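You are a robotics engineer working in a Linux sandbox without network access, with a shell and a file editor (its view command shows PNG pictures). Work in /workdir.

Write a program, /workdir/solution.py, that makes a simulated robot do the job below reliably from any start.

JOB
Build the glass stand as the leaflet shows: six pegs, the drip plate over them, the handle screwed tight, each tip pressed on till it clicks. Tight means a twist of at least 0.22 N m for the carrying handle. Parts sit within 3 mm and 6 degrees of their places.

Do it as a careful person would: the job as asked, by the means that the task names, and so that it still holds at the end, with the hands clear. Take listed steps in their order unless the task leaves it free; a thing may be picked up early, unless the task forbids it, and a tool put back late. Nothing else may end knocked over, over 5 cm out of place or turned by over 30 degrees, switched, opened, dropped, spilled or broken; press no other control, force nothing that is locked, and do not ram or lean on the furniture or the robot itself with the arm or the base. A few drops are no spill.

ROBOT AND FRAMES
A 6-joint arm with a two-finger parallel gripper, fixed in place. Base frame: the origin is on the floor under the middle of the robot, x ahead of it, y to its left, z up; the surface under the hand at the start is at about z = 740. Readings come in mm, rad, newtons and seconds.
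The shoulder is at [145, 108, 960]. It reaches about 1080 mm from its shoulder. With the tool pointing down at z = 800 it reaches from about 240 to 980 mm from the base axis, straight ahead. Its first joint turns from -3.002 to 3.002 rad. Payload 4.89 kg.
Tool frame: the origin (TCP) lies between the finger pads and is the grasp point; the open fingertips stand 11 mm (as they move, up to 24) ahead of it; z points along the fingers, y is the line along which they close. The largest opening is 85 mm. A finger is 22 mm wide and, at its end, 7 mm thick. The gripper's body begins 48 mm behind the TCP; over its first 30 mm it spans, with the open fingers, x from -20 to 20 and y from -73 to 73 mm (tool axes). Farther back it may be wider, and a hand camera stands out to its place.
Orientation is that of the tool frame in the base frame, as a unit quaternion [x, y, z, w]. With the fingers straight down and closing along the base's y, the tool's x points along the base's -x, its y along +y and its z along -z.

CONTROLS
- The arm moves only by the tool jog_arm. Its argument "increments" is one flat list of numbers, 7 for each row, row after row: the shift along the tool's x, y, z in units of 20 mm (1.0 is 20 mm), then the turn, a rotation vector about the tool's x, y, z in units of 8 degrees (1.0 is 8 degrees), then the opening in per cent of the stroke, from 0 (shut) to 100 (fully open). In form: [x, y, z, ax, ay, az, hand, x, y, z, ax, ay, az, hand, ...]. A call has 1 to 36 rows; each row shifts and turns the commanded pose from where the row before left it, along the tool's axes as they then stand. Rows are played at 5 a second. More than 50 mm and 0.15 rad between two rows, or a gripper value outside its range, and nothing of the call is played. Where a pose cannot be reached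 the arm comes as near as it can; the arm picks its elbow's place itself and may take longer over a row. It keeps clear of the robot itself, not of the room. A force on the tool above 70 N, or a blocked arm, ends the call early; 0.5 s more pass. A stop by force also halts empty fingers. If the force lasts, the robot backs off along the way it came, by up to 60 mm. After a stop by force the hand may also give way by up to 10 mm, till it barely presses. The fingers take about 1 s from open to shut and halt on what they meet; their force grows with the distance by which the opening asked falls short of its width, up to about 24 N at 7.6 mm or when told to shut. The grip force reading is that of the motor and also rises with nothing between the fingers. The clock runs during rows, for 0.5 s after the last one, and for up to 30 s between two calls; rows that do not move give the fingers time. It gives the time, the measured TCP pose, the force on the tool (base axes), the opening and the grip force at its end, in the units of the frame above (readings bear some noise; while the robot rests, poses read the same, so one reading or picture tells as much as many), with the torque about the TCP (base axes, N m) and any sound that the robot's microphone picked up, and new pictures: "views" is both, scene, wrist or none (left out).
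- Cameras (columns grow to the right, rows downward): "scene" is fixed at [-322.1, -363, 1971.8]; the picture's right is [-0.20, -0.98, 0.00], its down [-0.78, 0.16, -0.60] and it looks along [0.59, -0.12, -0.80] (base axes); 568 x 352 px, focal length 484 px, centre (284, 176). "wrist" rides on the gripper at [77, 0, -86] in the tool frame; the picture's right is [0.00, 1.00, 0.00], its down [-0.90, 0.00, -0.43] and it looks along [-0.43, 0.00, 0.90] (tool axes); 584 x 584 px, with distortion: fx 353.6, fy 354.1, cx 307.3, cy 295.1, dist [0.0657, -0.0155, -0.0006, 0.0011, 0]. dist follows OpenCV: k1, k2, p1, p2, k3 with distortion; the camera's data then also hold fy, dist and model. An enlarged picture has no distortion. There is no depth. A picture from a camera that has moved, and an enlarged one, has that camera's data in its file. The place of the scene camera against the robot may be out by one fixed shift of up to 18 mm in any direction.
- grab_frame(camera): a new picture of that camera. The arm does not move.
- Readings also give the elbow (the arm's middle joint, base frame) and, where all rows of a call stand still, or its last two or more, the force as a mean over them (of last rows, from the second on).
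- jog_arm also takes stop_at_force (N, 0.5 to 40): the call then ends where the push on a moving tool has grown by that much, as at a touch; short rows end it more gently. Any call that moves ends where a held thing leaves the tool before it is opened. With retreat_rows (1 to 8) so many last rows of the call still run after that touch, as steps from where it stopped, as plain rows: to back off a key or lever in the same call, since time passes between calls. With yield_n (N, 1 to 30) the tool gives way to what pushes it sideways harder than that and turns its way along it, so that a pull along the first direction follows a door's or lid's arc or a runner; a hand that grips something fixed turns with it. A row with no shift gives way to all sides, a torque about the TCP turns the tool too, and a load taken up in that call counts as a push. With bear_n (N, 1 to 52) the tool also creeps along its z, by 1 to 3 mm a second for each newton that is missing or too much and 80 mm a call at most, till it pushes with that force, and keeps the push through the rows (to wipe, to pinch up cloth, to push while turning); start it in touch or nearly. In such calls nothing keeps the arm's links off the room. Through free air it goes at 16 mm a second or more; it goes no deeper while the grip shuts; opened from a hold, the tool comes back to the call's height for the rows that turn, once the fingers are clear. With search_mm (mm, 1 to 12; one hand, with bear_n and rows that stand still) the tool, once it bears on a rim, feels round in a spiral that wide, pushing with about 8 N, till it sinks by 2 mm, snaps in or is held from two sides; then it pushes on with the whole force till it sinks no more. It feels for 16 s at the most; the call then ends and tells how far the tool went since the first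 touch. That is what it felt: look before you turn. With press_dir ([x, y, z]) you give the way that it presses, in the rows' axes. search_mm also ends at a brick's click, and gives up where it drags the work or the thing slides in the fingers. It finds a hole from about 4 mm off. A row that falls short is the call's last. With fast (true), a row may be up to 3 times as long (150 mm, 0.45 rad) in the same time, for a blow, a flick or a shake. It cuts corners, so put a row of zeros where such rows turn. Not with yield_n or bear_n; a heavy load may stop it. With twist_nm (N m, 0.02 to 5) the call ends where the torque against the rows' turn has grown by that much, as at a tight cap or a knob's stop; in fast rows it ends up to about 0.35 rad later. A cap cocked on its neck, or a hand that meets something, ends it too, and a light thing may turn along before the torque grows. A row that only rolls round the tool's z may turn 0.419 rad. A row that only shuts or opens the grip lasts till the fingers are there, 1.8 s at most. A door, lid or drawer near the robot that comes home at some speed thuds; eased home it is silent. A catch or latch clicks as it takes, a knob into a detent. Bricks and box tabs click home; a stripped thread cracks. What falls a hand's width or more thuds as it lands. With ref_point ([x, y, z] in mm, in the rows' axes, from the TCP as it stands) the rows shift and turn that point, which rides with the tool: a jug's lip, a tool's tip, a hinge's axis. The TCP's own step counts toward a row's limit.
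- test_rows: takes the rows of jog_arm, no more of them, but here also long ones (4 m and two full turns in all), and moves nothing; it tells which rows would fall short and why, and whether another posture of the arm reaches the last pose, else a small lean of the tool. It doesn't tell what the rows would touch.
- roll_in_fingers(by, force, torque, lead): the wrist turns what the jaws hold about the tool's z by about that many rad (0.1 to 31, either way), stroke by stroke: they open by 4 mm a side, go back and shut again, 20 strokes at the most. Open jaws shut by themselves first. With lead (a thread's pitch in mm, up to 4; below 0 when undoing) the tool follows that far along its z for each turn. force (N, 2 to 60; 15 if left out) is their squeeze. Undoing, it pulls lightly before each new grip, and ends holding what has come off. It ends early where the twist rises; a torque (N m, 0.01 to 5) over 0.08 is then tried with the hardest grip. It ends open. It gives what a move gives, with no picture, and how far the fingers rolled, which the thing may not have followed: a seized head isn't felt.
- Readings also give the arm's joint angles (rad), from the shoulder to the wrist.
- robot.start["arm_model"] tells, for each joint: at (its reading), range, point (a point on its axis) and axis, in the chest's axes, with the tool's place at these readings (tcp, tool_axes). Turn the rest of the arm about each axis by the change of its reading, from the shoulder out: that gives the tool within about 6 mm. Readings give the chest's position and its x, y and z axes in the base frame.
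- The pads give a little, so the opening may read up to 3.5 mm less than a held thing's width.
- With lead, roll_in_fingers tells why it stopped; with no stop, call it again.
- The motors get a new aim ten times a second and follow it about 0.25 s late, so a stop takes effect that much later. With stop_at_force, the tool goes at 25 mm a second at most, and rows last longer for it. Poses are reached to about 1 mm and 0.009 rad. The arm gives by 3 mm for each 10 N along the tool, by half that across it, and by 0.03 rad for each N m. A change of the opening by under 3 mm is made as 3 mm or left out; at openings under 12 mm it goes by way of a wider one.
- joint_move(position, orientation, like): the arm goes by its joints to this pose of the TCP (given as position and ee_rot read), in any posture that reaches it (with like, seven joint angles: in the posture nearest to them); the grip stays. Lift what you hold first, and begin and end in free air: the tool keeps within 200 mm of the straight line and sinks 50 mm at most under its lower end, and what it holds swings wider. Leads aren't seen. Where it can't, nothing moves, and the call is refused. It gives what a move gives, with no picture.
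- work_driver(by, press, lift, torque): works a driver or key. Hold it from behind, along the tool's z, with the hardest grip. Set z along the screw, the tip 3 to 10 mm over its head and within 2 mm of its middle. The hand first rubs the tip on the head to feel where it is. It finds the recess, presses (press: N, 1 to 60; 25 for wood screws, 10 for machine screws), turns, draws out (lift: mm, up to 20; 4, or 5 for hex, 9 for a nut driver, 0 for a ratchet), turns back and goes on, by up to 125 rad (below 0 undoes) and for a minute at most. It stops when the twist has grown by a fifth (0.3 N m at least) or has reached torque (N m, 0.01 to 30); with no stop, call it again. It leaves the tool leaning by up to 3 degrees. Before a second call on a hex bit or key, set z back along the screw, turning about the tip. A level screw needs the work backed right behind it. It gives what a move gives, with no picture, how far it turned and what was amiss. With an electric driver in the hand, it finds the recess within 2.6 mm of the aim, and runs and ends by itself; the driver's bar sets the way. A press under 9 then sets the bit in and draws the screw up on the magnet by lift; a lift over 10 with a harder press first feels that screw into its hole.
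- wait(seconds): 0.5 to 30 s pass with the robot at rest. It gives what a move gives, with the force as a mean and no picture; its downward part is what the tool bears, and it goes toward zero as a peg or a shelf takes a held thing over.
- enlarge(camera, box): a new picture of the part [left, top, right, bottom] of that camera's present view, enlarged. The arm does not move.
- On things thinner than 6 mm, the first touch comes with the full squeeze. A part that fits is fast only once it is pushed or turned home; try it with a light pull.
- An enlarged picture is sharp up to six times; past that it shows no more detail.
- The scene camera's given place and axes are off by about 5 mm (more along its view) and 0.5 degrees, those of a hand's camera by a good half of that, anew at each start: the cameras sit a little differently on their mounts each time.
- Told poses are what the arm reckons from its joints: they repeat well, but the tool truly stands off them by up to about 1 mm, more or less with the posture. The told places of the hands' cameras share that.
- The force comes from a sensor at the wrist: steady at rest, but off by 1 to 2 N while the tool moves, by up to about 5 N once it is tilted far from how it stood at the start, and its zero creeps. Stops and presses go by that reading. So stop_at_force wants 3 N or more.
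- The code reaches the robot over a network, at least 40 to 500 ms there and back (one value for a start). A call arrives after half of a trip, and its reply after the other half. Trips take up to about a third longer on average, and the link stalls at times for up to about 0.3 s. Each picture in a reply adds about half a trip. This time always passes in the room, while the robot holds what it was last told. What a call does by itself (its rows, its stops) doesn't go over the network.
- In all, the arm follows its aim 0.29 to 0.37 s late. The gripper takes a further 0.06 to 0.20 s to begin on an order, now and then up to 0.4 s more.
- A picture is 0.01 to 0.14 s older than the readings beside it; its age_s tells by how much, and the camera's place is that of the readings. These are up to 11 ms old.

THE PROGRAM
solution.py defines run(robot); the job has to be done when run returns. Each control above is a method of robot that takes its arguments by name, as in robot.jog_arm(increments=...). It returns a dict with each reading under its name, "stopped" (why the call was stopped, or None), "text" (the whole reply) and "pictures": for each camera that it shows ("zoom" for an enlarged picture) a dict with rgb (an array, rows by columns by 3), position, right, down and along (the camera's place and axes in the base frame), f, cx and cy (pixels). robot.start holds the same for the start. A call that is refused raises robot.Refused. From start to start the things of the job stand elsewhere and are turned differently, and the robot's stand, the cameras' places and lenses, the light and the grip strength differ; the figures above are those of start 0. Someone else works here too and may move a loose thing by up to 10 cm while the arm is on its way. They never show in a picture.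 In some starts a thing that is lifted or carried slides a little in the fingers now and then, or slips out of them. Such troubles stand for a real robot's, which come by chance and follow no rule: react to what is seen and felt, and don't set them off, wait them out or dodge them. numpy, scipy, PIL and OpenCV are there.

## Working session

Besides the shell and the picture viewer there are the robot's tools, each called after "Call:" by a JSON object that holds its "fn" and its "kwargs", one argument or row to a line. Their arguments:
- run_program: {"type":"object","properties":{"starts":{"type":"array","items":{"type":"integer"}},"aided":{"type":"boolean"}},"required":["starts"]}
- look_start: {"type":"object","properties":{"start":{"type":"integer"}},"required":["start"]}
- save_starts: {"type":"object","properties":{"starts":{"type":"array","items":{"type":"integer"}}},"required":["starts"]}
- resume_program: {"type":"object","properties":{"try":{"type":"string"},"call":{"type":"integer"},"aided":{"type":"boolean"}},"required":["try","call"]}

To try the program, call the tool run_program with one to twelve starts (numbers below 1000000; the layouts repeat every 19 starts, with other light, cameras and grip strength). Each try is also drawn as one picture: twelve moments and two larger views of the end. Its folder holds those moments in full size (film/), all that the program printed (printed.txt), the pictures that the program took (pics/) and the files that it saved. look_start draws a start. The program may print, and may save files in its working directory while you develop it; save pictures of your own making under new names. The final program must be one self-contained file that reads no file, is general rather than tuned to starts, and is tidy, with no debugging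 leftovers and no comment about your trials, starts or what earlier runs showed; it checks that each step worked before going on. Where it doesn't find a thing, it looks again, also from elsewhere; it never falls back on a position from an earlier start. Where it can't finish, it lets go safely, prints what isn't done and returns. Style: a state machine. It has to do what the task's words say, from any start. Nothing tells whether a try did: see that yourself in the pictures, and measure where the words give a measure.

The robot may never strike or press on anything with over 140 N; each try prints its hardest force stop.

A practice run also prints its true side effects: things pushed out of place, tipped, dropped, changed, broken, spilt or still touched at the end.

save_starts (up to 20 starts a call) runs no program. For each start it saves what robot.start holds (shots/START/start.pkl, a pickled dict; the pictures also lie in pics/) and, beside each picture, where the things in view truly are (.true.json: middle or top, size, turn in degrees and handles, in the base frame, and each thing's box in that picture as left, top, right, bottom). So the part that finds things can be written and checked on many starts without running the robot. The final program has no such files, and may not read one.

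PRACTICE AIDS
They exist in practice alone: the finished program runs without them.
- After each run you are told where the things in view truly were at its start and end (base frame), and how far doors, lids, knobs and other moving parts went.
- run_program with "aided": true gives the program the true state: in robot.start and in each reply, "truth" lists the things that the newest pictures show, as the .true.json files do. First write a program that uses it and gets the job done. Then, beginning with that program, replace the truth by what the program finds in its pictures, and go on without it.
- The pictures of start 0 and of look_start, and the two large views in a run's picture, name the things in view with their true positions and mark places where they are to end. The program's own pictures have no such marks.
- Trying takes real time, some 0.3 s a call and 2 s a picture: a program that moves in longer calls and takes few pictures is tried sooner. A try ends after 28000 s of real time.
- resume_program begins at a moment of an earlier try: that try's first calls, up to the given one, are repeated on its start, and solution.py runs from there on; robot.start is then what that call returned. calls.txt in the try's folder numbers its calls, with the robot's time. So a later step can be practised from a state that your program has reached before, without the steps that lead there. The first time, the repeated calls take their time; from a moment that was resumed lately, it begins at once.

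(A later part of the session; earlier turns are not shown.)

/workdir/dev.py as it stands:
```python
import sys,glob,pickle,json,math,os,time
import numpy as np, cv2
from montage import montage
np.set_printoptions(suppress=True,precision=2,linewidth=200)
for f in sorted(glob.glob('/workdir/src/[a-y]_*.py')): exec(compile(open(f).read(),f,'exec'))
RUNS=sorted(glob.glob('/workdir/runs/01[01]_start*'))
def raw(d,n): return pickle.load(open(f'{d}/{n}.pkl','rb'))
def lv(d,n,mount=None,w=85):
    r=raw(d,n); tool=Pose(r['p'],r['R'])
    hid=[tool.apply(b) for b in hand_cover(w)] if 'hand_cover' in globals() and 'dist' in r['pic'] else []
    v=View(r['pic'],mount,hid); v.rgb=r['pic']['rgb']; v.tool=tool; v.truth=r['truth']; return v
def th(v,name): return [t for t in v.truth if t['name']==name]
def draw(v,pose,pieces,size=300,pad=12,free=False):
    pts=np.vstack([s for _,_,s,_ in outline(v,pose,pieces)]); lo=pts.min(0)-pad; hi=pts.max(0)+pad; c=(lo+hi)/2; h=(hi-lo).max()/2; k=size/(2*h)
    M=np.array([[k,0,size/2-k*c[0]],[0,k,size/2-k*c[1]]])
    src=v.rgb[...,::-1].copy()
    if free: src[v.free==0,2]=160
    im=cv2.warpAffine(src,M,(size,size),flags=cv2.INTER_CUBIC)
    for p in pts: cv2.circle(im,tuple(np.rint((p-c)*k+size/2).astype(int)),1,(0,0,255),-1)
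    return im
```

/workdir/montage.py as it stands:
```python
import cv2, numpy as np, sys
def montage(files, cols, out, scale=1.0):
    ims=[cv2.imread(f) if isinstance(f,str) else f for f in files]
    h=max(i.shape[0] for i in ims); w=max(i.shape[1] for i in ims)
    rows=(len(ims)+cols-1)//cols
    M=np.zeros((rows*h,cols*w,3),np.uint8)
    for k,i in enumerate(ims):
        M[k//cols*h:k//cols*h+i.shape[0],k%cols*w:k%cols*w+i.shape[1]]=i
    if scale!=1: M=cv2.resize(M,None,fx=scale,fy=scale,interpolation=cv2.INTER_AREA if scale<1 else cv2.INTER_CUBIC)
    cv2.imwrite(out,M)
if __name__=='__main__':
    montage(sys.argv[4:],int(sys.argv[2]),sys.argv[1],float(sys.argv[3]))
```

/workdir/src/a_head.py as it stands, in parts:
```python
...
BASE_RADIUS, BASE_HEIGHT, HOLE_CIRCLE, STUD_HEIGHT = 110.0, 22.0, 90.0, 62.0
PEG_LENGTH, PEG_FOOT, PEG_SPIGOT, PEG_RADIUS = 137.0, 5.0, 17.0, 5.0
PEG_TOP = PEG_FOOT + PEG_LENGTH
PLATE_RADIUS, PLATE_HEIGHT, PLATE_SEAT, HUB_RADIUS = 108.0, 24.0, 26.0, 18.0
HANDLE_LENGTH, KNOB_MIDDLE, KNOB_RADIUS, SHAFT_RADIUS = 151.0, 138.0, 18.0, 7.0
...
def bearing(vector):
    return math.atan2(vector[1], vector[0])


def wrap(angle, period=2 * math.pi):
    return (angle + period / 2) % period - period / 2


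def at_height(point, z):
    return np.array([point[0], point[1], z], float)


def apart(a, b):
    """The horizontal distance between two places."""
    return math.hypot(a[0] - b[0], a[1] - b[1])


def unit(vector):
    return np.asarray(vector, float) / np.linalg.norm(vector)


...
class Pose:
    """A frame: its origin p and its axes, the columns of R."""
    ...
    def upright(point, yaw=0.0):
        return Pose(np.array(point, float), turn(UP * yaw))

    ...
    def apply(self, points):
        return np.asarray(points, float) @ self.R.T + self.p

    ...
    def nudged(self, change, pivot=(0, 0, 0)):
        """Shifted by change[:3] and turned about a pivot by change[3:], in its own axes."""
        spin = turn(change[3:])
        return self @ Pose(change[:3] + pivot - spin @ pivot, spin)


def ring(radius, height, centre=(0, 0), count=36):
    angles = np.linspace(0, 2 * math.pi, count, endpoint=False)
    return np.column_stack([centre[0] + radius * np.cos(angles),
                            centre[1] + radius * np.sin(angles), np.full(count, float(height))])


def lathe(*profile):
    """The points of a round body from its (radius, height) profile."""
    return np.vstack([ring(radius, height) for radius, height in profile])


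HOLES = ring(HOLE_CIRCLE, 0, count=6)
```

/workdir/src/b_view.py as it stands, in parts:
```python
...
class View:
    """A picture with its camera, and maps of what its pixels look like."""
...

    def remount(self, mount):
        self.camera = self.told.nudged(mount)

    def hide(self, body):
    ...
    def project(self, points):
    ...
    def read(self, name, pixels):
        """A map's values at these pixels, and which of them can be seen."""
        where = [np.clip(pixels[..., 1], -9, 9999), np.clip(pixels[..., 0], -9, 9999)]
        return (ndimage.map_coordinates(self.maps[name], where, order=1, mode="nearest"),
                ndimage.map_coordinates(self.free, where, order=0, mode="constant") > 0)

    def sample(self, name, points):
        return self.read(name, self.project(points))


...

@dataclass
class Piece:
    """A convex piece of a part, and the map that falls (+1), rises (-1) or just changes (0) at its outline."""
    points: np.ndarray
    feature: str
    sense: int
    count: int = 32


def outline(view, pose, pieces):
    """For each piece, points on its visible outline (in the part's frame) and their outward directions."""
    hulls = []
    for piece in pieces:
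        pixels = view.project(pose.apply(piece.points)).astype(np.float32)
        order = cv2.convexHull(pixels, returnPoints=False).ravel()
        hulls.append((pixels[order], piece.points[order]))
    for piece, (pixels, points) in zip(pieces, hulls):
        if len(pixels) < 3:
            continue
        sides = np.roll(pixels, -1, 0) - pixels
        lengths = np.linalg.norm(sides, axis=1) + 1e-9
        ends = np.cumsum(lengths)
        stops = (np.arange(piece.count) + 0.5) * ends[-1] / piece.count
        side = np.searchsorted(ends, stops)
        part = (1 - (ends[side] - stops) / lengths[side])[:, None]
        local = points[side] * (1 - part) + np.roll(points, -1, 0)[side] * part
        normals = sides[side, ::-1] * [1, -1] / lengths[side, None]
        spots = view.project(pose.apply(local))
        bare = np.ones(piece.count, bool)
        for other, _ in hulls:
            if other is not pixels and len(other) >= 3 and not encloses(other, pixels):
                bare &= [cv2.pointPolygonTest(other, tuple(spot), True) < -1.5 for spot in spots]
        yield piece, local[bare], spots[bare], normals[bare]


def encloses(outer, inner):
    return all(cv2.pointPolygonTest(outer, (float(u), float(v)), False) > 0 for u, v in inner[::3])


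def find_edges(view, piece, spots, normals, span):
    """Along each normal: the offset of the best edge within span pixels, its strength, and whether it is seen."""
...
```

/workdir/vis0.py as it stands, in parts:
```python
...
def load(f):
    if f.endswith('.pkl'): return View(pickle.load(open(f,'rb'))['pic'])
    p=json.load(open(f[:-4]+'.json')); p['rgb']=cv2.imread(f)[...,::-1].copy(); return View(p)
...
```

View /workdir/m1.png

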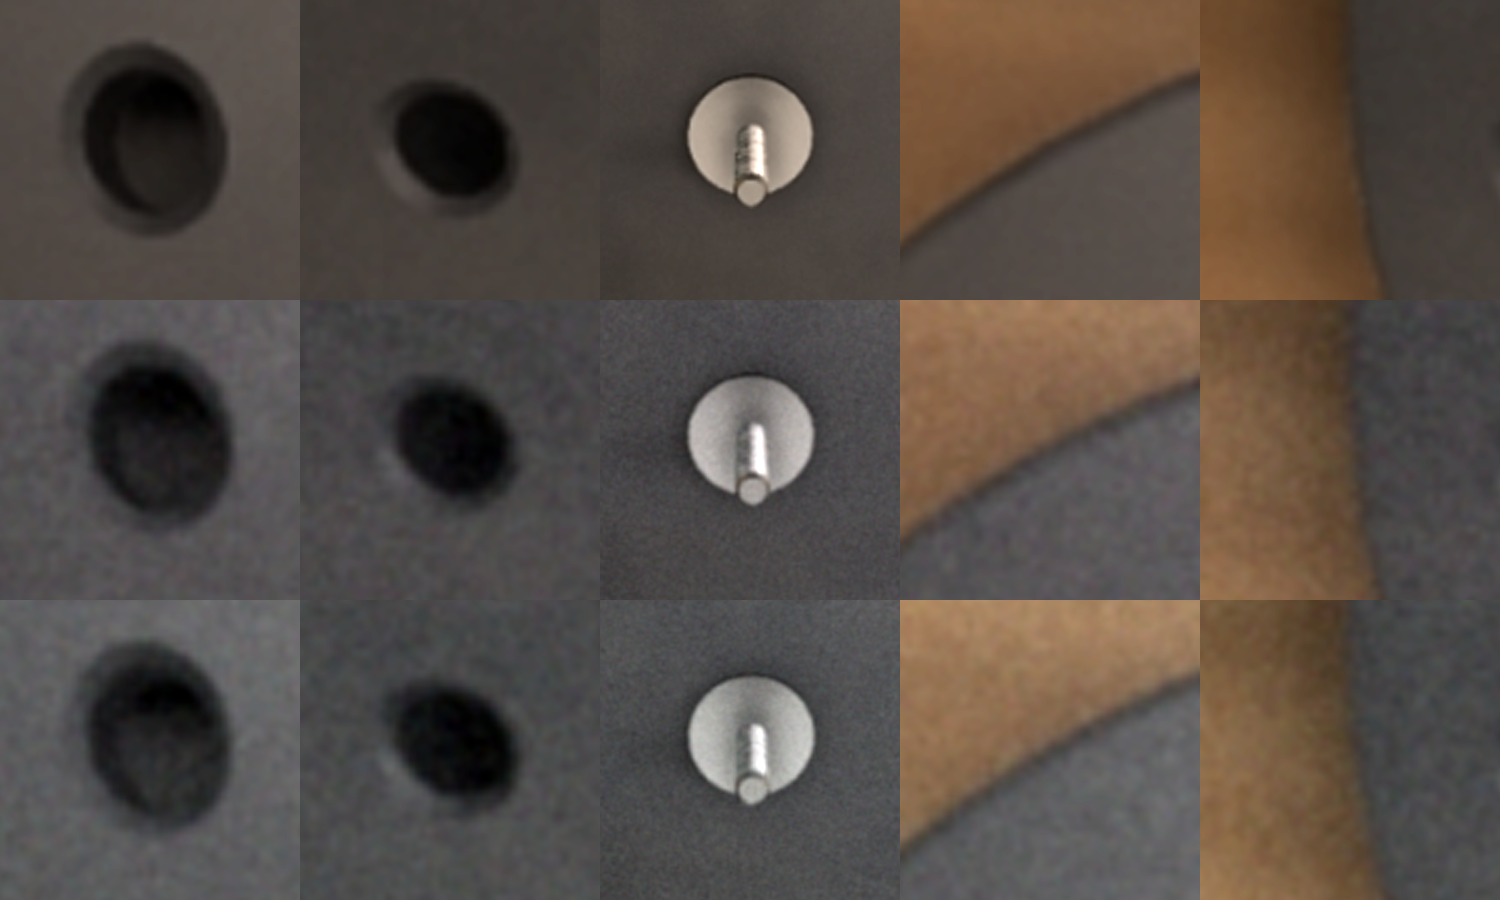

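```bash
cd /workdir && python3 - <<'E'
s=open('src/b_view.py').read()
a=s.index('@dataclass\nclass Piece')
s=s[:a]+'''@dataclass
class Piece:
    """A convex piece of a part, or a mark on it, and the maps that show its outline.

    sense says whether they fall (+1), rise (-1) or merely change (0) on the way out.
    """
    points: np.ndarray
    feature: str
    sense: int
    count: int = 32
    solid: bool = True


def mark(points, feature, sense, count):
    return Piece(points, feature, sense, count, solid=False)


def outline(view, pose, pieces):
    """For each piece, points on its visible outline: in the part's frame, in the picture, and their normals."""
    hulls = []
    for piece in pieces:
        pixels = view.project(pose.apply(piece.points)).astype(np.float32)
        order = cv2.convexHull(pixels, returnPoints=False).ravel()
        if len(order) >= 3:
            hulls.append((piece, pixels[order], piece.points[order]))
    for piece, pixels, points in hulls:
        sides = np.roll(pixels, -1, 0) - pixels
        lengths = np.linalg.norm(sides, axis=1) + 1e-9
        ends = np.cumsum(lengths)
        stops = (np.arange(piece.count) + 0.5) * ends[-1] / piece.count
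        side = np.searchsorted(ends, stops)
        part = (1 - (ends[side] - stops) / lengths[side])[:, None]
        local = points[side] * (1 - part) + np.roll(points, -1, 0)[side] * part
        normals = sides[side, ::-1] * [1, -1] / lengths[side, None]
        spots = view.project(pose.apply(local))
        bare = np.ones(piece.count, bool)
        for other, cover, _ in hulls:
            if other is not piece and other.solid and piece.solid:
                bare &= [cv2.pointPolygonTest(cover, tuple(spot), True) < -1.5 for spot in spots]
        yield piece, local[bare], spots[bare], normals[bare]


def find_edges(view, piece, spots, normals, span):
    """Along each normal: the offset of the best edge within span pixels, its strength, and whether it is seen."""
    offsets = np.arange(-span - 1.5, span + 1.51, 0.5)
    pixels = spots[:, None] + offsets[None, :, None] * normals[:, None]
    slope = 0
    for name in piece.feature.split("+"):
        values, seen = view.read(name, pixels)
        fall = (values[:, :-4] - values[:, 4:]) / 2
        slope = slope + (fall * piece.sense if piece.sense else np.abs(fall))
    offsets = offsets[2:-2]
    best = 1 + np.argmax((slope * np.exp(-0.5 * (offsets / (1.2 * span)) ** 2))[:, 1:-1], axis=1)
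    before, peak, after = (slope[np.arange(len(best)), best + k] for k in (-1, 0, 1))
    shift = 0.25 * (before - after) / np.minimum(before - 2 * peak + after, -1e-6)
    return offsets[best] + np.clip(shift, -0.5, 0.5), peak, seen.all(axis=1)


def fit_part(views, pieces, guess, doubt, pivot=0.0, spans=(8, 5, 3, 2), mount_doubt=(0,) * 6):
    """Lays a part's outline on the edges in the views.

    doubt says how far the guess may be off along and about each of its own axes; it turns about the
    point at height pivot. With mount_doubt the camera's seat on the hand is fitted too and left in the views.
    Returns the pose and the share of the outline in view that lies on edges.
    """
    doubt = np.array([*doubt, *mount_doubt], float)
    loose = doubt > 0

    def posed(x):
        change = np.zeros(12)
        change[loose] = x * doubt[loose]
        if loose[6:].any():
            for view in views:
                view.remount(change[6:])
        return guess.nudged(change[:6], UP * pivot)

    def misses(x, edges):
        pose = posed(x)
        return np.concatenate([((view.project(pose.apply(local)) - marks) * normals).sum(1)
                               for view, local, marks, normals, _ in edges])

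    x = np.zeros(loose.sum())
    for span in spans:
        edges = []
        for view in views:
            found = []
            for piece, local, spots, normals in outline(view, posed(x), pieces):
                offset, strength, seen = find_edges(view, piece, spots, normals, span)
                found.append([a[seen] for a in (local, spots + offset[:, None] * normals, normals, strength)])
            if found:
                edges.append((view, *(np.concatenate(column) for column in zip(*found))))
        if sum(len(edge[1]) for edge in edges) < 12:
            return guess, 0.0
        weight = np.clip(np.concatenate([edge[4] for edge in edges]) / 0.06, 0, 1)
        scale = max(0.6, span / 4)

        def cost(x):
            miss = misses(x, edges) / scale
            return np.concatenate([weight * miss / (1 + miss ** 2) ** 0.4, x])

        x = least_squares(cost, x, max_nfev=15).x
    return posed(x), float(np.mean((np.abs(misses(x, edges)) < 1.2) & (weight > 0.4)))


BASE_SHAPE = [Piece(np.vstack([ring(BASE_RADIUS, z, count=120) for z in (0, BASE_HEIGHT - 1)]), "pale", 1, 100),
              mark(ring(16, PLATE_SEAT), "light", 1, 40)] + [
    mark(ring(5.6, BASE_HEIGHT - 2, hole), "light", -1, 16) for hole in HOLES]
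PLATE_SHAPE = [mark(ring(6.2, 3, hole), "light", -1, 20) for hole in HOLES] + [
    mark(ring(4.5, PLATE_HEIGHT), "light", -1, 16)]
COLLAR = lathe((9, PEG_SPIGOT), (9, PEG_SPIGOT + 4))
PEG_SHAFT = lathe((PEG_RADIUS, PEG_SPIGOT + 4), (PEG_RADIUS, PEG_LENGTH - 8), (2.8, PEG_LENGTH))
PEG_SHAPE = [Piece(COLLAR, "pale+light", 0, 36), Piece(PEG_SHAFT, "pale+light", 0, 36),
             mark(ring(2.8, PEG_LENGTH), "pale+light", 1, 24)]
KNOB = lathe((15, 125), (KNOB_RADIUS, 129), (KNOB_RADIUS, 146), (14.5, HANDLE_LENGTH))
HANDLE_SHAPE = [Piece(lathe((16, 0), (16, 4), (SHAFT_RADIUS, 16)), "pale+light", 0, 32),
                Piece(lathe((SHAFT_RADIUS, 16), (SHAFT_RADIUS, 125)), "pale+light", 0, 48),
                Piece(KNOB, "pale+light", 0, 40)]
TIP_BODY = lathe((11.5, 0), (TIP_RADIUS, 1), (TIP_RADIUS, 15), (11.3, 18.5), (8, TIP_HEIGHT))
TIP_SHAPE = [Piece(TIP_BODY, "teal", 1, 48)]
'''
s=s.replace('''    def remount(self, mount):
        self.camera''','''    def remount(self, mount):
        self.mount = mount
        self.camera''')
open('src/b_view.py','w').write(s)
E
cat >> dev.py <<'E'
def resid(v,pose,pieces,span=2):
    out=[]
    for piece,local,spots,normals in outline(v,pose,pieces):
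        o,s,seen=find_edges(v,piece,spots,normals,span); k=seen&(s>0.03)
        depth=np.linalg.norm(pose.apply(local)-v.camera.p,axis=1)
        out.append((o*depth/v.focal[0])[k])
    return out
E
cat > t4.py <<'E'
from dev import *
M={}
for d in RUNS:
    vs=[lv(d,f'cal{k}') for k in range(4)]+[lv(d,'sur2'),lv(d,'sur3')]; t=th(vs[1],'glass stand base')[0]
    t0=time.time()
    p,q=fit_part(vs,BASE_SHAPE,Pose.upright(at_height(t['centre'],740),math.radians(t['yaw'])),[5,5,0,0,0,.05],spans=(12,8,5,3,2),mount_doubt=[3,3,3,.006,.006,.006])
    m=vs[0].mount; M[d]=m
    R=[resid(v,p,BASE_SHAPE) for v in vs]
    rr=[np.concatenate([r[0] for r in R]),np.concatenate([r[1] for r in R]),np.concatenate([x for r in R for x in r[2:]])]
    print(d[-8:],p.p[:2]-t['centre'][:2],round(math.degrees(bearing(p.R[:,0])),2),round(q,2),m[:3],m[3:]*1000,'res',np.array([np.median(x) for x in rr]),np.array([x.std() for x in rr]),round(time.time()-t0,1))
pickle.dump(M,open('mounts.pkl','wb'))
E
python3 t4.py
```

```text
start100 [ 0.06 -0.76] -135.03 0.88 [-2.31 -0.97  0.6 ] [3.68 0.66 0.54] res [-0.43  0.17  0.  ] [0.89 0.38 0.78] 0.3
start101 [-0.1   0.12] -135.01 0.92 [ 2.11  0.72 -4.86] [ 6.6  -1.34 -2.24] res [-0.33  0.11  0.01] [0.84 0.39 0.67] 0.3
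start102 [-0.55 -0.45] -135.03 0.9 [ 0.15 -2.07 -1.81] [ 1.88  4.45 -1.44] res [-0.32  0.17 -0.09] [0.76 0.45 0.77] 0.3
start103 [ 0.53 -0.48] -135.14 0.9 [-1.99 -0.02  0.14] [2.82 0.56 1.01] res [-0.35  0.25 -0.08] [0.76 0.51 0.74] 0.3
start104 [-0.57  0.72] -135.01 0.9 [ 0.27 -2.98  0.04] [ 1.68 -0.34  2.32] res [-0.37  0.19  0.  ] [0.73 0.36 0.8 ] 0.3
_start95 [-0.33  0.14] -134.94 0.93 [-2.37  0.79  4.21] [2.53 0.16 2.04] res [-0.28  0.15 -0.02] [0.61 0.38 0.73] 0.3
_start96 [0.53 0.61] -135.12 0.91 [ 1.34 -1.27 -7.3 ] [ 4.09 -3.15  3.68] res [-0.33  0.2  -0.06] [0.78 0.4  0.78] 0.3
_start97 [0.85 1.28] -135.0 0.88 [-0.66  0.87  0.63] [-1.14 -2.36  4.06] res [-0.26  0.23 -0.16] [0.85 0.39 0.82] 0.3
_start98 [ 0.48 -0.28] -135.0 0.91 [ 1.73  2.31 -5.71] [ 9.61  0.49 -1.06] res [-0.36  0.16 -0.01] [0.82 0.43 0.74] 0.3
_start99 [ 0.24 -0.1 ] -134.95 0.9 [-1.53  0.81  0.61] [ 4.69 -2.93  2.88] res [-0.35  0.11 -0.04] [0.87 0.37 0.7 ] 0.3
start107 [-0.51 -1.21] -134.98 0.9 [ 0.28 -0.9  -1.4 ] [-1.28 -2.96  5.84] res [-0.29  0.21 -0.06] [0.71 0.38 0.8 ] 0.3
start108 [-0.74 -0.38] -134.98 0.9 [-0.66 -1.51 -0.95] [ 1.67  3.69 -0.39] res [-0.36  0.14  0.06] [0.8  0.38 0.74] 0.3
start109 [ 0.16 -1.15] -135.04 0.9 [ 1.99 -0.19 -4.79] [-0.03 -2.51  1.29] res [-0.4   0.25 -0.17] [0.8  0.32 0.74] 0.3
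start113 [ 0.17 -0.1 ] -135.04 0.92 [ 0.51  2.49 -2.44] [-2.86 -1.27  1.6 ] res [-0.29  0.21 -0.05] [0.7  0.4  0.78] 0.3
```

```bash
cd /workdir && cat > t5.py <<'E'
from dev import *
M=pickle.load(open('mounts.pkl','rb'))
ims=[]
U=Pose.upright
def dome(r,h,f,fb=1.0):
    return lathe((r-fb,0),(r,fb),*[(r-f+f*math.cos(a),h-f+f*math.sin(a)) for a in np.linspace(0,math.pi/2,6)])
V=[]
for d in RUNS:
    v=lv(d,'tip',M[d]); 
    for t in th(v,'peg tip'):
        c=np.array(t['centre'],float); px=v.project(c)
        if 30<px[0]<550 and 30<px[1]<340 : V.append((v,c))
print(len(V))
for feat in ['teal','green','pale+light']:
  for r,h,f in [(12.5,21,5),(12.5,21,8),(12.5,21,10),(12.5,21.5,12),(12.5,21.5,10)]:
    S=[Piece(dome(r,h,f),feat,1 if '+' not in feat else 0,48)]; E=[];Q=[];R=[]
    for v,c in V:
        p,q=fit_part([v],S,U(at_height(c,740)),[3,3,0,0,0,0]); e=p.p[:2]-c[:2]; u=unit((c-v.camera.p)[:2]); E.append([e@u,e[0]*u[1]-e[1]*u[0]]); Q.append(q); R.append(resid(v,p,S)[0])
    R=np.concatenate(R); print(feat,r,h,f,np.mean(E,0),np.std(E,0),np.mean(Q).round(2),np.mean(R).round(2),np.std(R).round(2))
for v,c in V[:10]:
    S=[Piece(dome(12.5,21,10),'green',1,48)]; p,q=fit_part([v],S,U(at_height(c,740)),[3,3,0,0,0,0]); ims.append(draw(v,p,S))
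montage(ims,5,'m1.png')
E
python3 t5.py
```

```text
36
teal 12.5 21 5 [0.11 0.03] [1.66 0.76] 0.44 -0.89 0.9
teal 12.5 21 8 [0.27 0.21] [1.07 0.82] 0.48 -1.07 0.87
teal 12.5 21 10 [1.5  0.03] [0.82 0.82] 0.55 -0.91 0.79
teal 12.5 21.5 12 [1.7  0.26] [0.6  0.84] 0.64 -0.73 0.65
teal 12.5 21.5 10 [1.2  0.05] [0.95 0.8 ] 0.52 -0.97 0.82
green 12.5 21 5 [0.13 0.22] [0.76 0.73] 0.67 -0.68 0.61
green 12.5 21 8 [0.49 0.26] [0.56 0.74] 0.98 -0.33 0.25
green 12.5 21 10 [0.97 0.25] [0.74 0.73] 1.0 -0.07 0.29
green 12.5 21.5 12 [1.41 0.24] [0.92 0.74] 0.97 0.11 0.4
green 12.5 21.5 10 [0.78 0.25] [0.66 0.73] 1.0 -0.16 0.25
pale+light 12.5 21 5 [-0.17  0.32] [0.86 0.73] 0.67 -0.66 0.55
pale+light 12.5 21 8 [0.34 0.32] [0.63 0.72] 0.99 -0.32 0.24
pale+light 12.5 21 10 [0.75 0.3 ] [0.78 0.73] 0.99 -0.06 0.34
pale+light 12.5 21.5 12 [1.2  0.28] [0.94 0.74] 0.95 0.12 0.46
pale+light 12.5 21.5 10 [0.58 0.3 ] [0.7  0.73] 0.99 -0.14 0.29
```

View /workdir/m1.png

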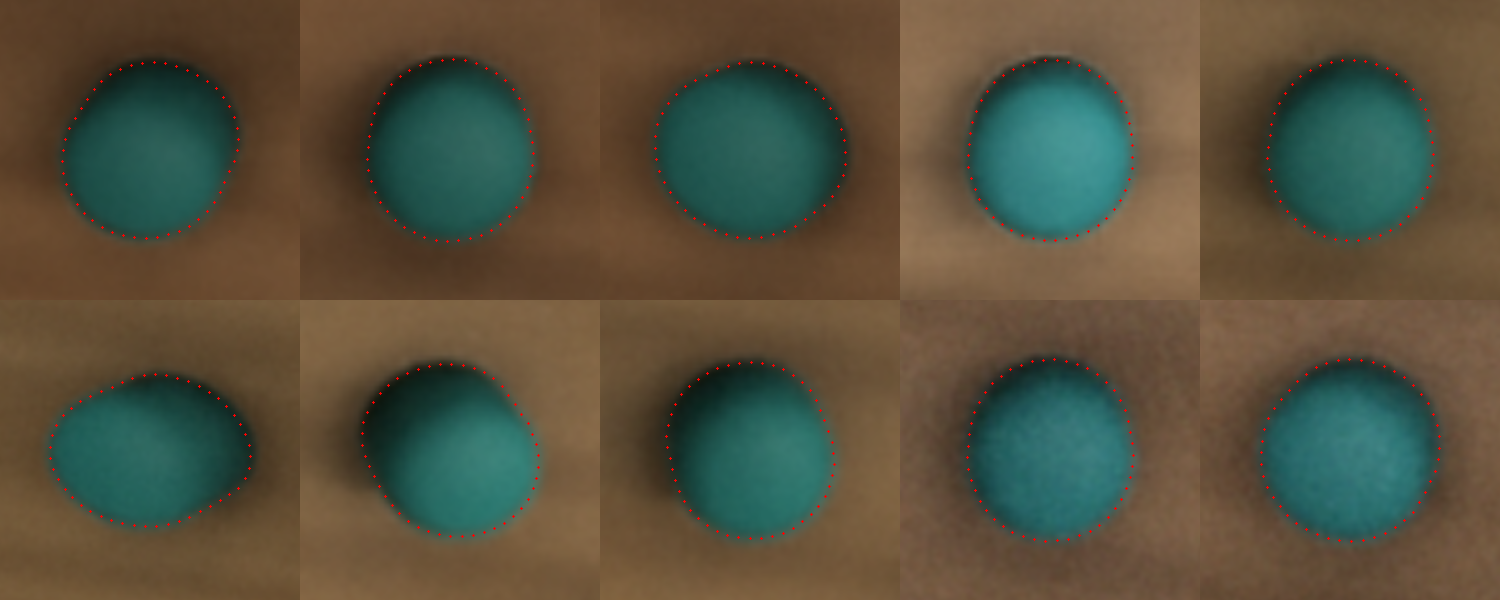

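```bash
cd /workdir && cat > t5.py <<'E'
from dev import *
M=pickle.load(open('mounts.pkl','rb'))
U=Pose.upright
def dome(r,h,f,fb=1.0,hb=1.0):
    return lathe((r-fb,0),(r,hb),*[(r-f+f*math.cos(a),h-f+f*math.sin(a)) for a in np.linspace(0,math.pi/2,6)])
V=[]
for d in RUNS:
    v=lv(d,'tip',M[d]); 
    for t in th(v,'peg tip'):
        c=np.array(t['centre'],float); px=v.project(c)
        if 30<px[0]<550 and 30<px[1]<340 : V.append((v,c))
for r,h,f,fb,hb in [(12.4,21.4,8,2,2),(12.4,21.4,9,2,2),(12.4,21.4,9,2,4),(12.4,21.4,9,1.5,8),(12.4,21.4,8,3,3),(12.4,21.4,10,2,2),(12.3,21.4,9,1.5,2),(12.3,21.4,8.5,1.5,2)]:
    S=[Piece(dome(r,h,f,fb,hb),'green',1,48)]; E=[];Q=[];R=[]
    for v,c in V:
        p,q=fit_part([v],S,U(at_height(c,740)),[3,3,0,0,0,0]); e=p.p[:2]-c[:2]; u=unit((c-v.camera.p)[:2]); E.append([e@u,e[0]*u[1]-e[1]*u[0]]); Q.append(q); R.append(resid(v,p,S)[0])
    R=np.concatenate(R); print(r,h,f,fb,hb,np.mean(E,0),np.std(E,0),np.mean(Q).round(2),np.mean(R).round(2),np.std(R).round(3))
print('pegs')
for names,doubt in [(['peg0'],[3,3,0,0,0,0]),(['hold0'],[3,3,0,0,0,0]),(['hold0','hold1'],[3,3,0,0,0,0]),(['hold0','hold1'],[3,3,3,.02,.02,0])]:
    E=[];Q=[];R=[]
    for d in RUNS:
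        vs=[lv(d,n,M[d]) for n in names]; T=th(vs[0],'chrome peg')
        for t in (T if names!=['peg0'] else [min(T,key=lambda t:apart(t['centre'],vs[0].tool.p))]):
            p,q=fit_part(vs,PEG_SHAPE,U(at_height(t['centre'],745)),doubt,spans=(5,3,2)); E.append([*(p.at(123)-at_height(t['centre'],868)),p.lean*1000]); Q.append(q); R.append([np.median(x) if len(x) else np.nan for x in resid(vs[0],p,PEG_SHAPE)])
    print(names,np.mean(E,0),np.std(E,0),np.abs(E).max(0),np.mean(Q),np.min(Q),np.nanmean(R,0))
print('plate')
E=[];R=[]
for d in RUNS:
    v=lv(d,'plate',M[d]); t=th(v,'drip plate')[0]
    p,q=fit_part([v],PLATE_SHAPE,U(at_height(t['centre'],740),math.radians(t['yaw'])),[5,5,5,0,0,.05]); E.append([*(p.p-at_height(t['centre'],740)),math.degrees(wrap(bearing(p.R[:,0])))-t['yaw'],q]); r=resid(v,p,PLATE_SHAPE); R.append([np.median(np.concatenate(r[:6])),np.median(r[6])])
print(np.mean(E,0),np.std(E,0),np.mean(R,0))
E
python3 t5.py
```

```text
12.4 21.4 8 2 2 [0.14 0.26] [0.57 0.73] 1.0 -0.19 0.237
12.4 21.4 9 2 2 [0.4  0.25] [0.63 0.73] 1.0 -0.05 0.284
12.4 21.4 9 2 4 [0.23 0.24] [0.75 0.73] 0.95 0.13 0.418
12.4 21.4 9 1.5 8 [0.1  0.24] [0.7  0.73] 0.98 0.25 0.359
12.4 21.4 8 3 3 [-0.04  0.25] [0.6  0.73] 0.99 -0.07 0.314
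12.4 21.4 10 2 2 [0.73 0.24] [0.75 0.74] 0.97 0.08 0.364
12.3 21.4 9 1.5 2 [0.43 0.24] [0.67 0.74] 0.99 0.05 0.296
12.3 21.4 8.5 1.5 2 [0.28 0.25] [0.62 0.73] 1.0 -0.02 0.26
pegs
['peg0'] [ 0.52 -0.52  0.    0.  ] [0.56 0.61 0.   0.  ] [1.47 1.45 0.   0.  ] 0.9130384383548942 0.8333333333333334 [-0.15 -0.15  0.16]
['hold0'] [-0.13 -0.09  0.    0.  ] [0.61 0.85 0.   0.  ] [1.7  2.32 0.   0.  ] 0.8768790019845618 0.6197183098591549 [-0.   -0.2  -0.05]
['hold0', 'hold1'] [-0.17 -0.01  0.    0.  ] [0.64 0.76 0.   0.  ] [1.65 2.19 0.   0.  ] 0.8931815121243437 0.7132352941176471 [ 0.01 -0.23 -0.04]
['hold0', 'hold1'] [-0.08 -0.05 -0.54  2.75] [0.67 0.77 0.94 1.6 ] [1.71 2.1  2.88 7.21] 0.8960209734659996 0.7426470588235294 [ 0.07 -0.19 -0.02]
plate
[-0.63  0.2   1.74  0.09  1.  ] [0.4  0.65 0.3  0.27 0.  ] [-0.29 -0.23]
```

```bash
cd /workdir && cat > t5.py <<'E'
from dev import *
M=pickle.load(open('mounts.pkl','rb'))
U=Pose.upright
ims=[]
for S,lab in [([mark(ring(6,3,h),'light',-1,20) for h in HOLES],'holes'),([mark(ring(4.3,24),'light',-1,20)],'hub'),([mark(ring(108,8,count=120),'pale+light',1,120)],'rim')]:
  E=[];R=[]
  for d in RUNS:
    vs=[lv(d,n,M[d]) for n in ['plate','sur1','sur2','han0','han1','cal0','cal3']]; t=th(vs[0],'drip plate')[0]
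    p,q=fit_part(vs,S,U(at_height(t['centre'],740),math.radians(t['yaw'])),[5,5,5,0,0,.05*(lab=='holes')],spans=(5,3,2)); E.append([*(p.p-at_height(t['centre'],740)),q]); r=resid(vs[0],p,S); R.append(np.median(np.concatenate(r)))
    if d in RUNS[:2]: ims.append(draw(vs[0],p,S[:1],pad=10))
  print(lab,np.mean(E,0),np.std(E,0),np.mean(R,0))
v=lv('runs/006_start2','pover'); ims.append(cv2.resize(v.rgb[60:160,100:200,::-1],(300,300),interpolation=cv2.INTER_CUBIC))
v=lv('runs/006_start2','pdone'); ims.append(cv2.resize(v.rgb[...,::-1],(300,300),interpolation=cv2.INTER_AREA))
montage(ims,4,'m1.png')
E
python3 t5.py
```

```text
holes [-0.49 -0.07  1.68  0.99] [0.46 0.65 0.23 0.02] -0.11573629177802827
hub [-0.32 -0.03  0.52  1.  ] [0.46 0.64 0.34 0.01] 0.0029704947314778485
rim [-0.86 -0.16  0.45  0.94] [0.43 0.74 0.35 0.05] 0.17030816431914217
```

View /workdir/m1.png

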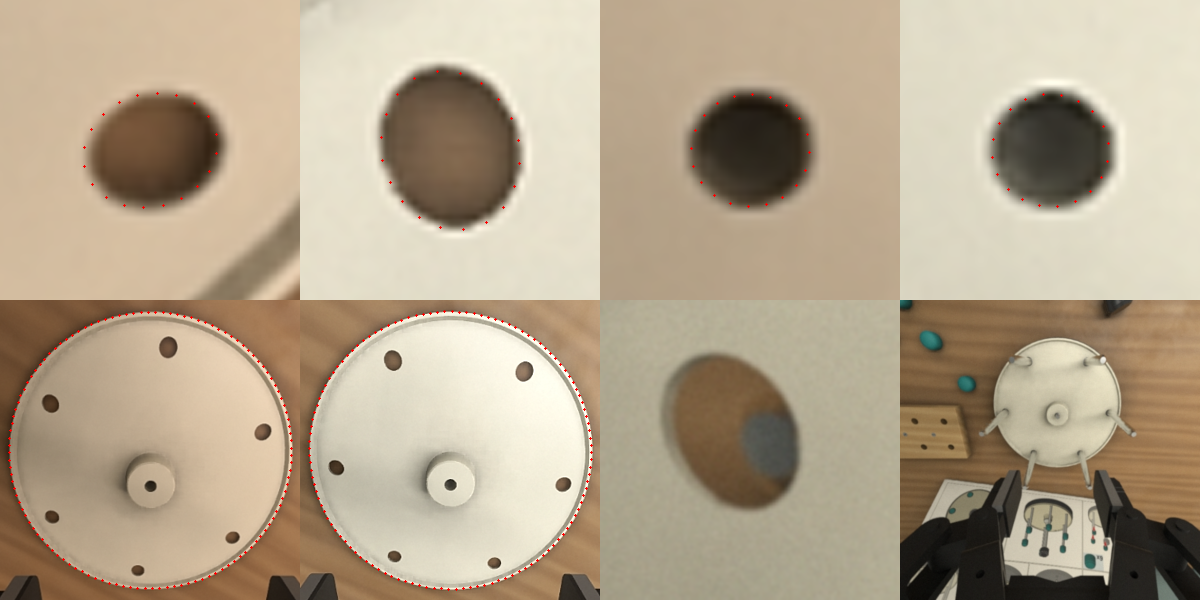

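```bash
cd /workdir && python3 - <<'E'
s=open('src/b_view.py').read()
a=s.index('BASE_SHAPE = ')
s=s[:a]+'''BASE_SHAPE = [Piece(lathe((BASE_RADIUS - 0.3, 0), (BASE_RADIUS - 0.3, BASE_HEIGHT - 1), count=120), "pale", 1, 100),
              mark(ring(16.1, PLATE_SEAT), "light", 1, 40)] + [
    mark(ring(5.6, BASE_HEIGHT - 2, hole), "light", -1, 16) for hole in HOLES]
PLATE_SHAPE = [Piece(lathe((PLATE_RADIUS - 1, 0), (PLATE_RADIUS, 8), count=120), "pale+light", 1, 60),
               mark(ring(4.3, PLATE_HEIGHT), "light", -1, 20)] + [
    mark(ring(5.9, PLATE_FLOOR, hole), "light", -1, 20) for hole in HOLES]
PEG_SHAPE = [Piece(lathe((8.9, PEG_SPIGOT), (8.9, PEG_COLLAR)), "pale+light", 0, 36),
             Piece(lathe((4.9, PEG_COLLAR), (4.9, PEG_LENGTH - 8), (2.8, PEG_LENGTH)), "pale+light", 0, 36),
             mark(ring(2.9, PEG_LENGTH), "pale+light", 1, 24)]
HANDLE_SHAPE = [Piece(lathe((16, 0), (16, 4), (SHAFT_RADIUS, 16)), "pale+light", 0, 32),
                Piece(lathe((SHAFT_RADIUS, 16), (SHAFT_RADIUS, 125)), "pale+light", 0, 48),
                Piece(lathe((15, 125), (17.6, 129), (17.6, 146), (14.5, HANDLE_LENGTH)), "pale+light", 0, 40)]
TIP_SHAPE = [Piece(lathe((10.4, 0), (12.3, 2), (12.3, 13.3), (11.7, 16.4), (9.9, 19), (7.3, 20.8), (4.2, 21.4)),
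                   "green", 1, 48)]
'''
open('src/b_view.py','w').write(s)
s=open('src/a_head.py').read()
s=s.replace('''def lathe(*profile):''','''def lathe(*profile, count=36):''').replace("ring(radius, height) for radius","ring(radius, height, count=count) for radius")
s=s.replace("PEG_LENGTH, PEG_FOOT, PEG_SPIGOT, PEG_RADIUS = 137.0, 5.0, 17.0, 5.0","PEG_LENGTH, PEG_FOOT, PEG_SPIGOT, PEG_COLLAR, PEG_RADIUS = 137.0, 5.0, 17.0, 21.0, 5.0")
s=s.replace("PLATE_RADIUS, PLATE_HEIGHT, PLATE_SEAT, HUB_RADIUS = 108.0, 24.0, 26.0, 18.0","PLATE_RADIUS, PLATE_FLOOR, PLATE_HEIGHT, PLATE_SEAT, HUB_RADIUS = 108.0, 4.0, 24.0, 26.0, 18.0")
open('src/a_head.py','w').write(s)
E
cat > src/e_survey.py <<'E'


# ---------------------------------------------------------------- the table from above

class Grid:
    """A square of the table seen from straight above, put together from several views."""

    def __init__(self, centre, half, cell):
        steps = np.arange(-half, half + 1, cell, dtype=float)
        self.cell = cell
        self.x, self.y = np.meshgrid(centre[0] + steps, centre[1] + steps)

    def cut(self, views, name, z):
        """What each view shows of a map in the level plane at z: the values, and where they are seen."""
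        points = np.dstack([self.x, self.y, np.full(self.x.shape, float(z))])
        values, seen = (np.array(part) for part in zip(*(view.sample(name, points) for view in views)))
        return values * seen, seen

    def distance(self, point):
        return np.hypot(self.x - point[0], self.y - point[1])

    def places(self, mask):
        return np.column_stack([self.x[mask], self.y[mask]])

    def disc(self, outer, inner=-1):
        steps = np.arange(-int(outer / self.cell), int(outer / self.cell) + 1) * self.cell
        radius = np.hypot(*np.meshgrid(steps, steps))
        return ((radius <= outer) & (radius > inner)).astype(np.uint8)

    def mean(self, cut, outer, inner=-1, least=0.6):
        """A cut's mean over a disc or a ring round each cell; nan where too little of that is seen."""
        kernel = self.disc(outer, inner) / self.disc(outer, inner).sum()
        total, count = (cv2.filter2D(layer.sum(0, dtype=np.float32), -1, kernel, borderType=cv2.BORDER_CONSTANT)
                        for layer in cut)
        return np.where(count > least, total / np.maximum(count, least), np.nan)

    def peaks(self, score, least, spacing, most):
        """The best cells of a score that lie apart, as (x, y)."""
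        score, found = np.nan_to_num(score, nan=-9.0), []
        while len(found) < most and score.max() > least:
            best = np.unravel_index(score.argmax(), score.shape)
            found.append(np.array([self.x[best], self.y[best]]))
            score[self.distance(found[-1]) < spacing] = -9
        return found
E
cat >> dev.py <<'E'
def scene(d):
    st=pickle.load(open(f'{d}/start.pkl','rb')); v=View(st['pictures']['scene']); v.rgb=st['pictures']['scene']['rgb']; v.truth=st.get('truth'); return v
def show(m,lo=0,hi=1):
    im=np.clip((np.nan_to_num(m.astype(float),nan=lo)-lo)/(hi-lo)*255,0,255).astype(np.uint8); im=cv2.cvtColor(im,cv2.COLOR_GRAY2BGR); im[np.isnan(m.astype(float))]=(90,0,0); return im[::-1].copy()
E
cat > t6.py <<'E'
from dev import *
M=pickle.load(open('mounts.pkl','rb'))
ims=[]
for d in [RUNS[1],RUNS[5],RUNS[11]]:
    vs=[lv(d,n,M[d]) for n in ['sur1','sur2','sur3','cal2','hold1']]; B=th(vs[1],'glass stand base')[0]['centre']
    t0=time.time(); g=Grid(B,540,2.5)
    f,seen=g.cut(vs,'foreign',740); print(time.time()-t0)
    solid=np.where(seen.any(0),np.where(seen,f,1).min(0),np.nan); ims.append(show(solid))
    ims.append(show(g.mean(g.cut(vs,'teal',750),8)))
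    c=g.mean(g.cut(vs,'grey',766),8); t=g.mean(g.cut(vs,'grey',882),2.6); ims.append(show(c-g.mean(g.cut(vs,'foreign',764),24,15))); ims.append(show(t-g.mean(g.cut(vs,'foreign',882),12,7)))
montage(ims,4,'m1.png')
E
python3 t6.py
```

```text
0.12050938606262207
0.08486247062683105
0.14331459999084473
```

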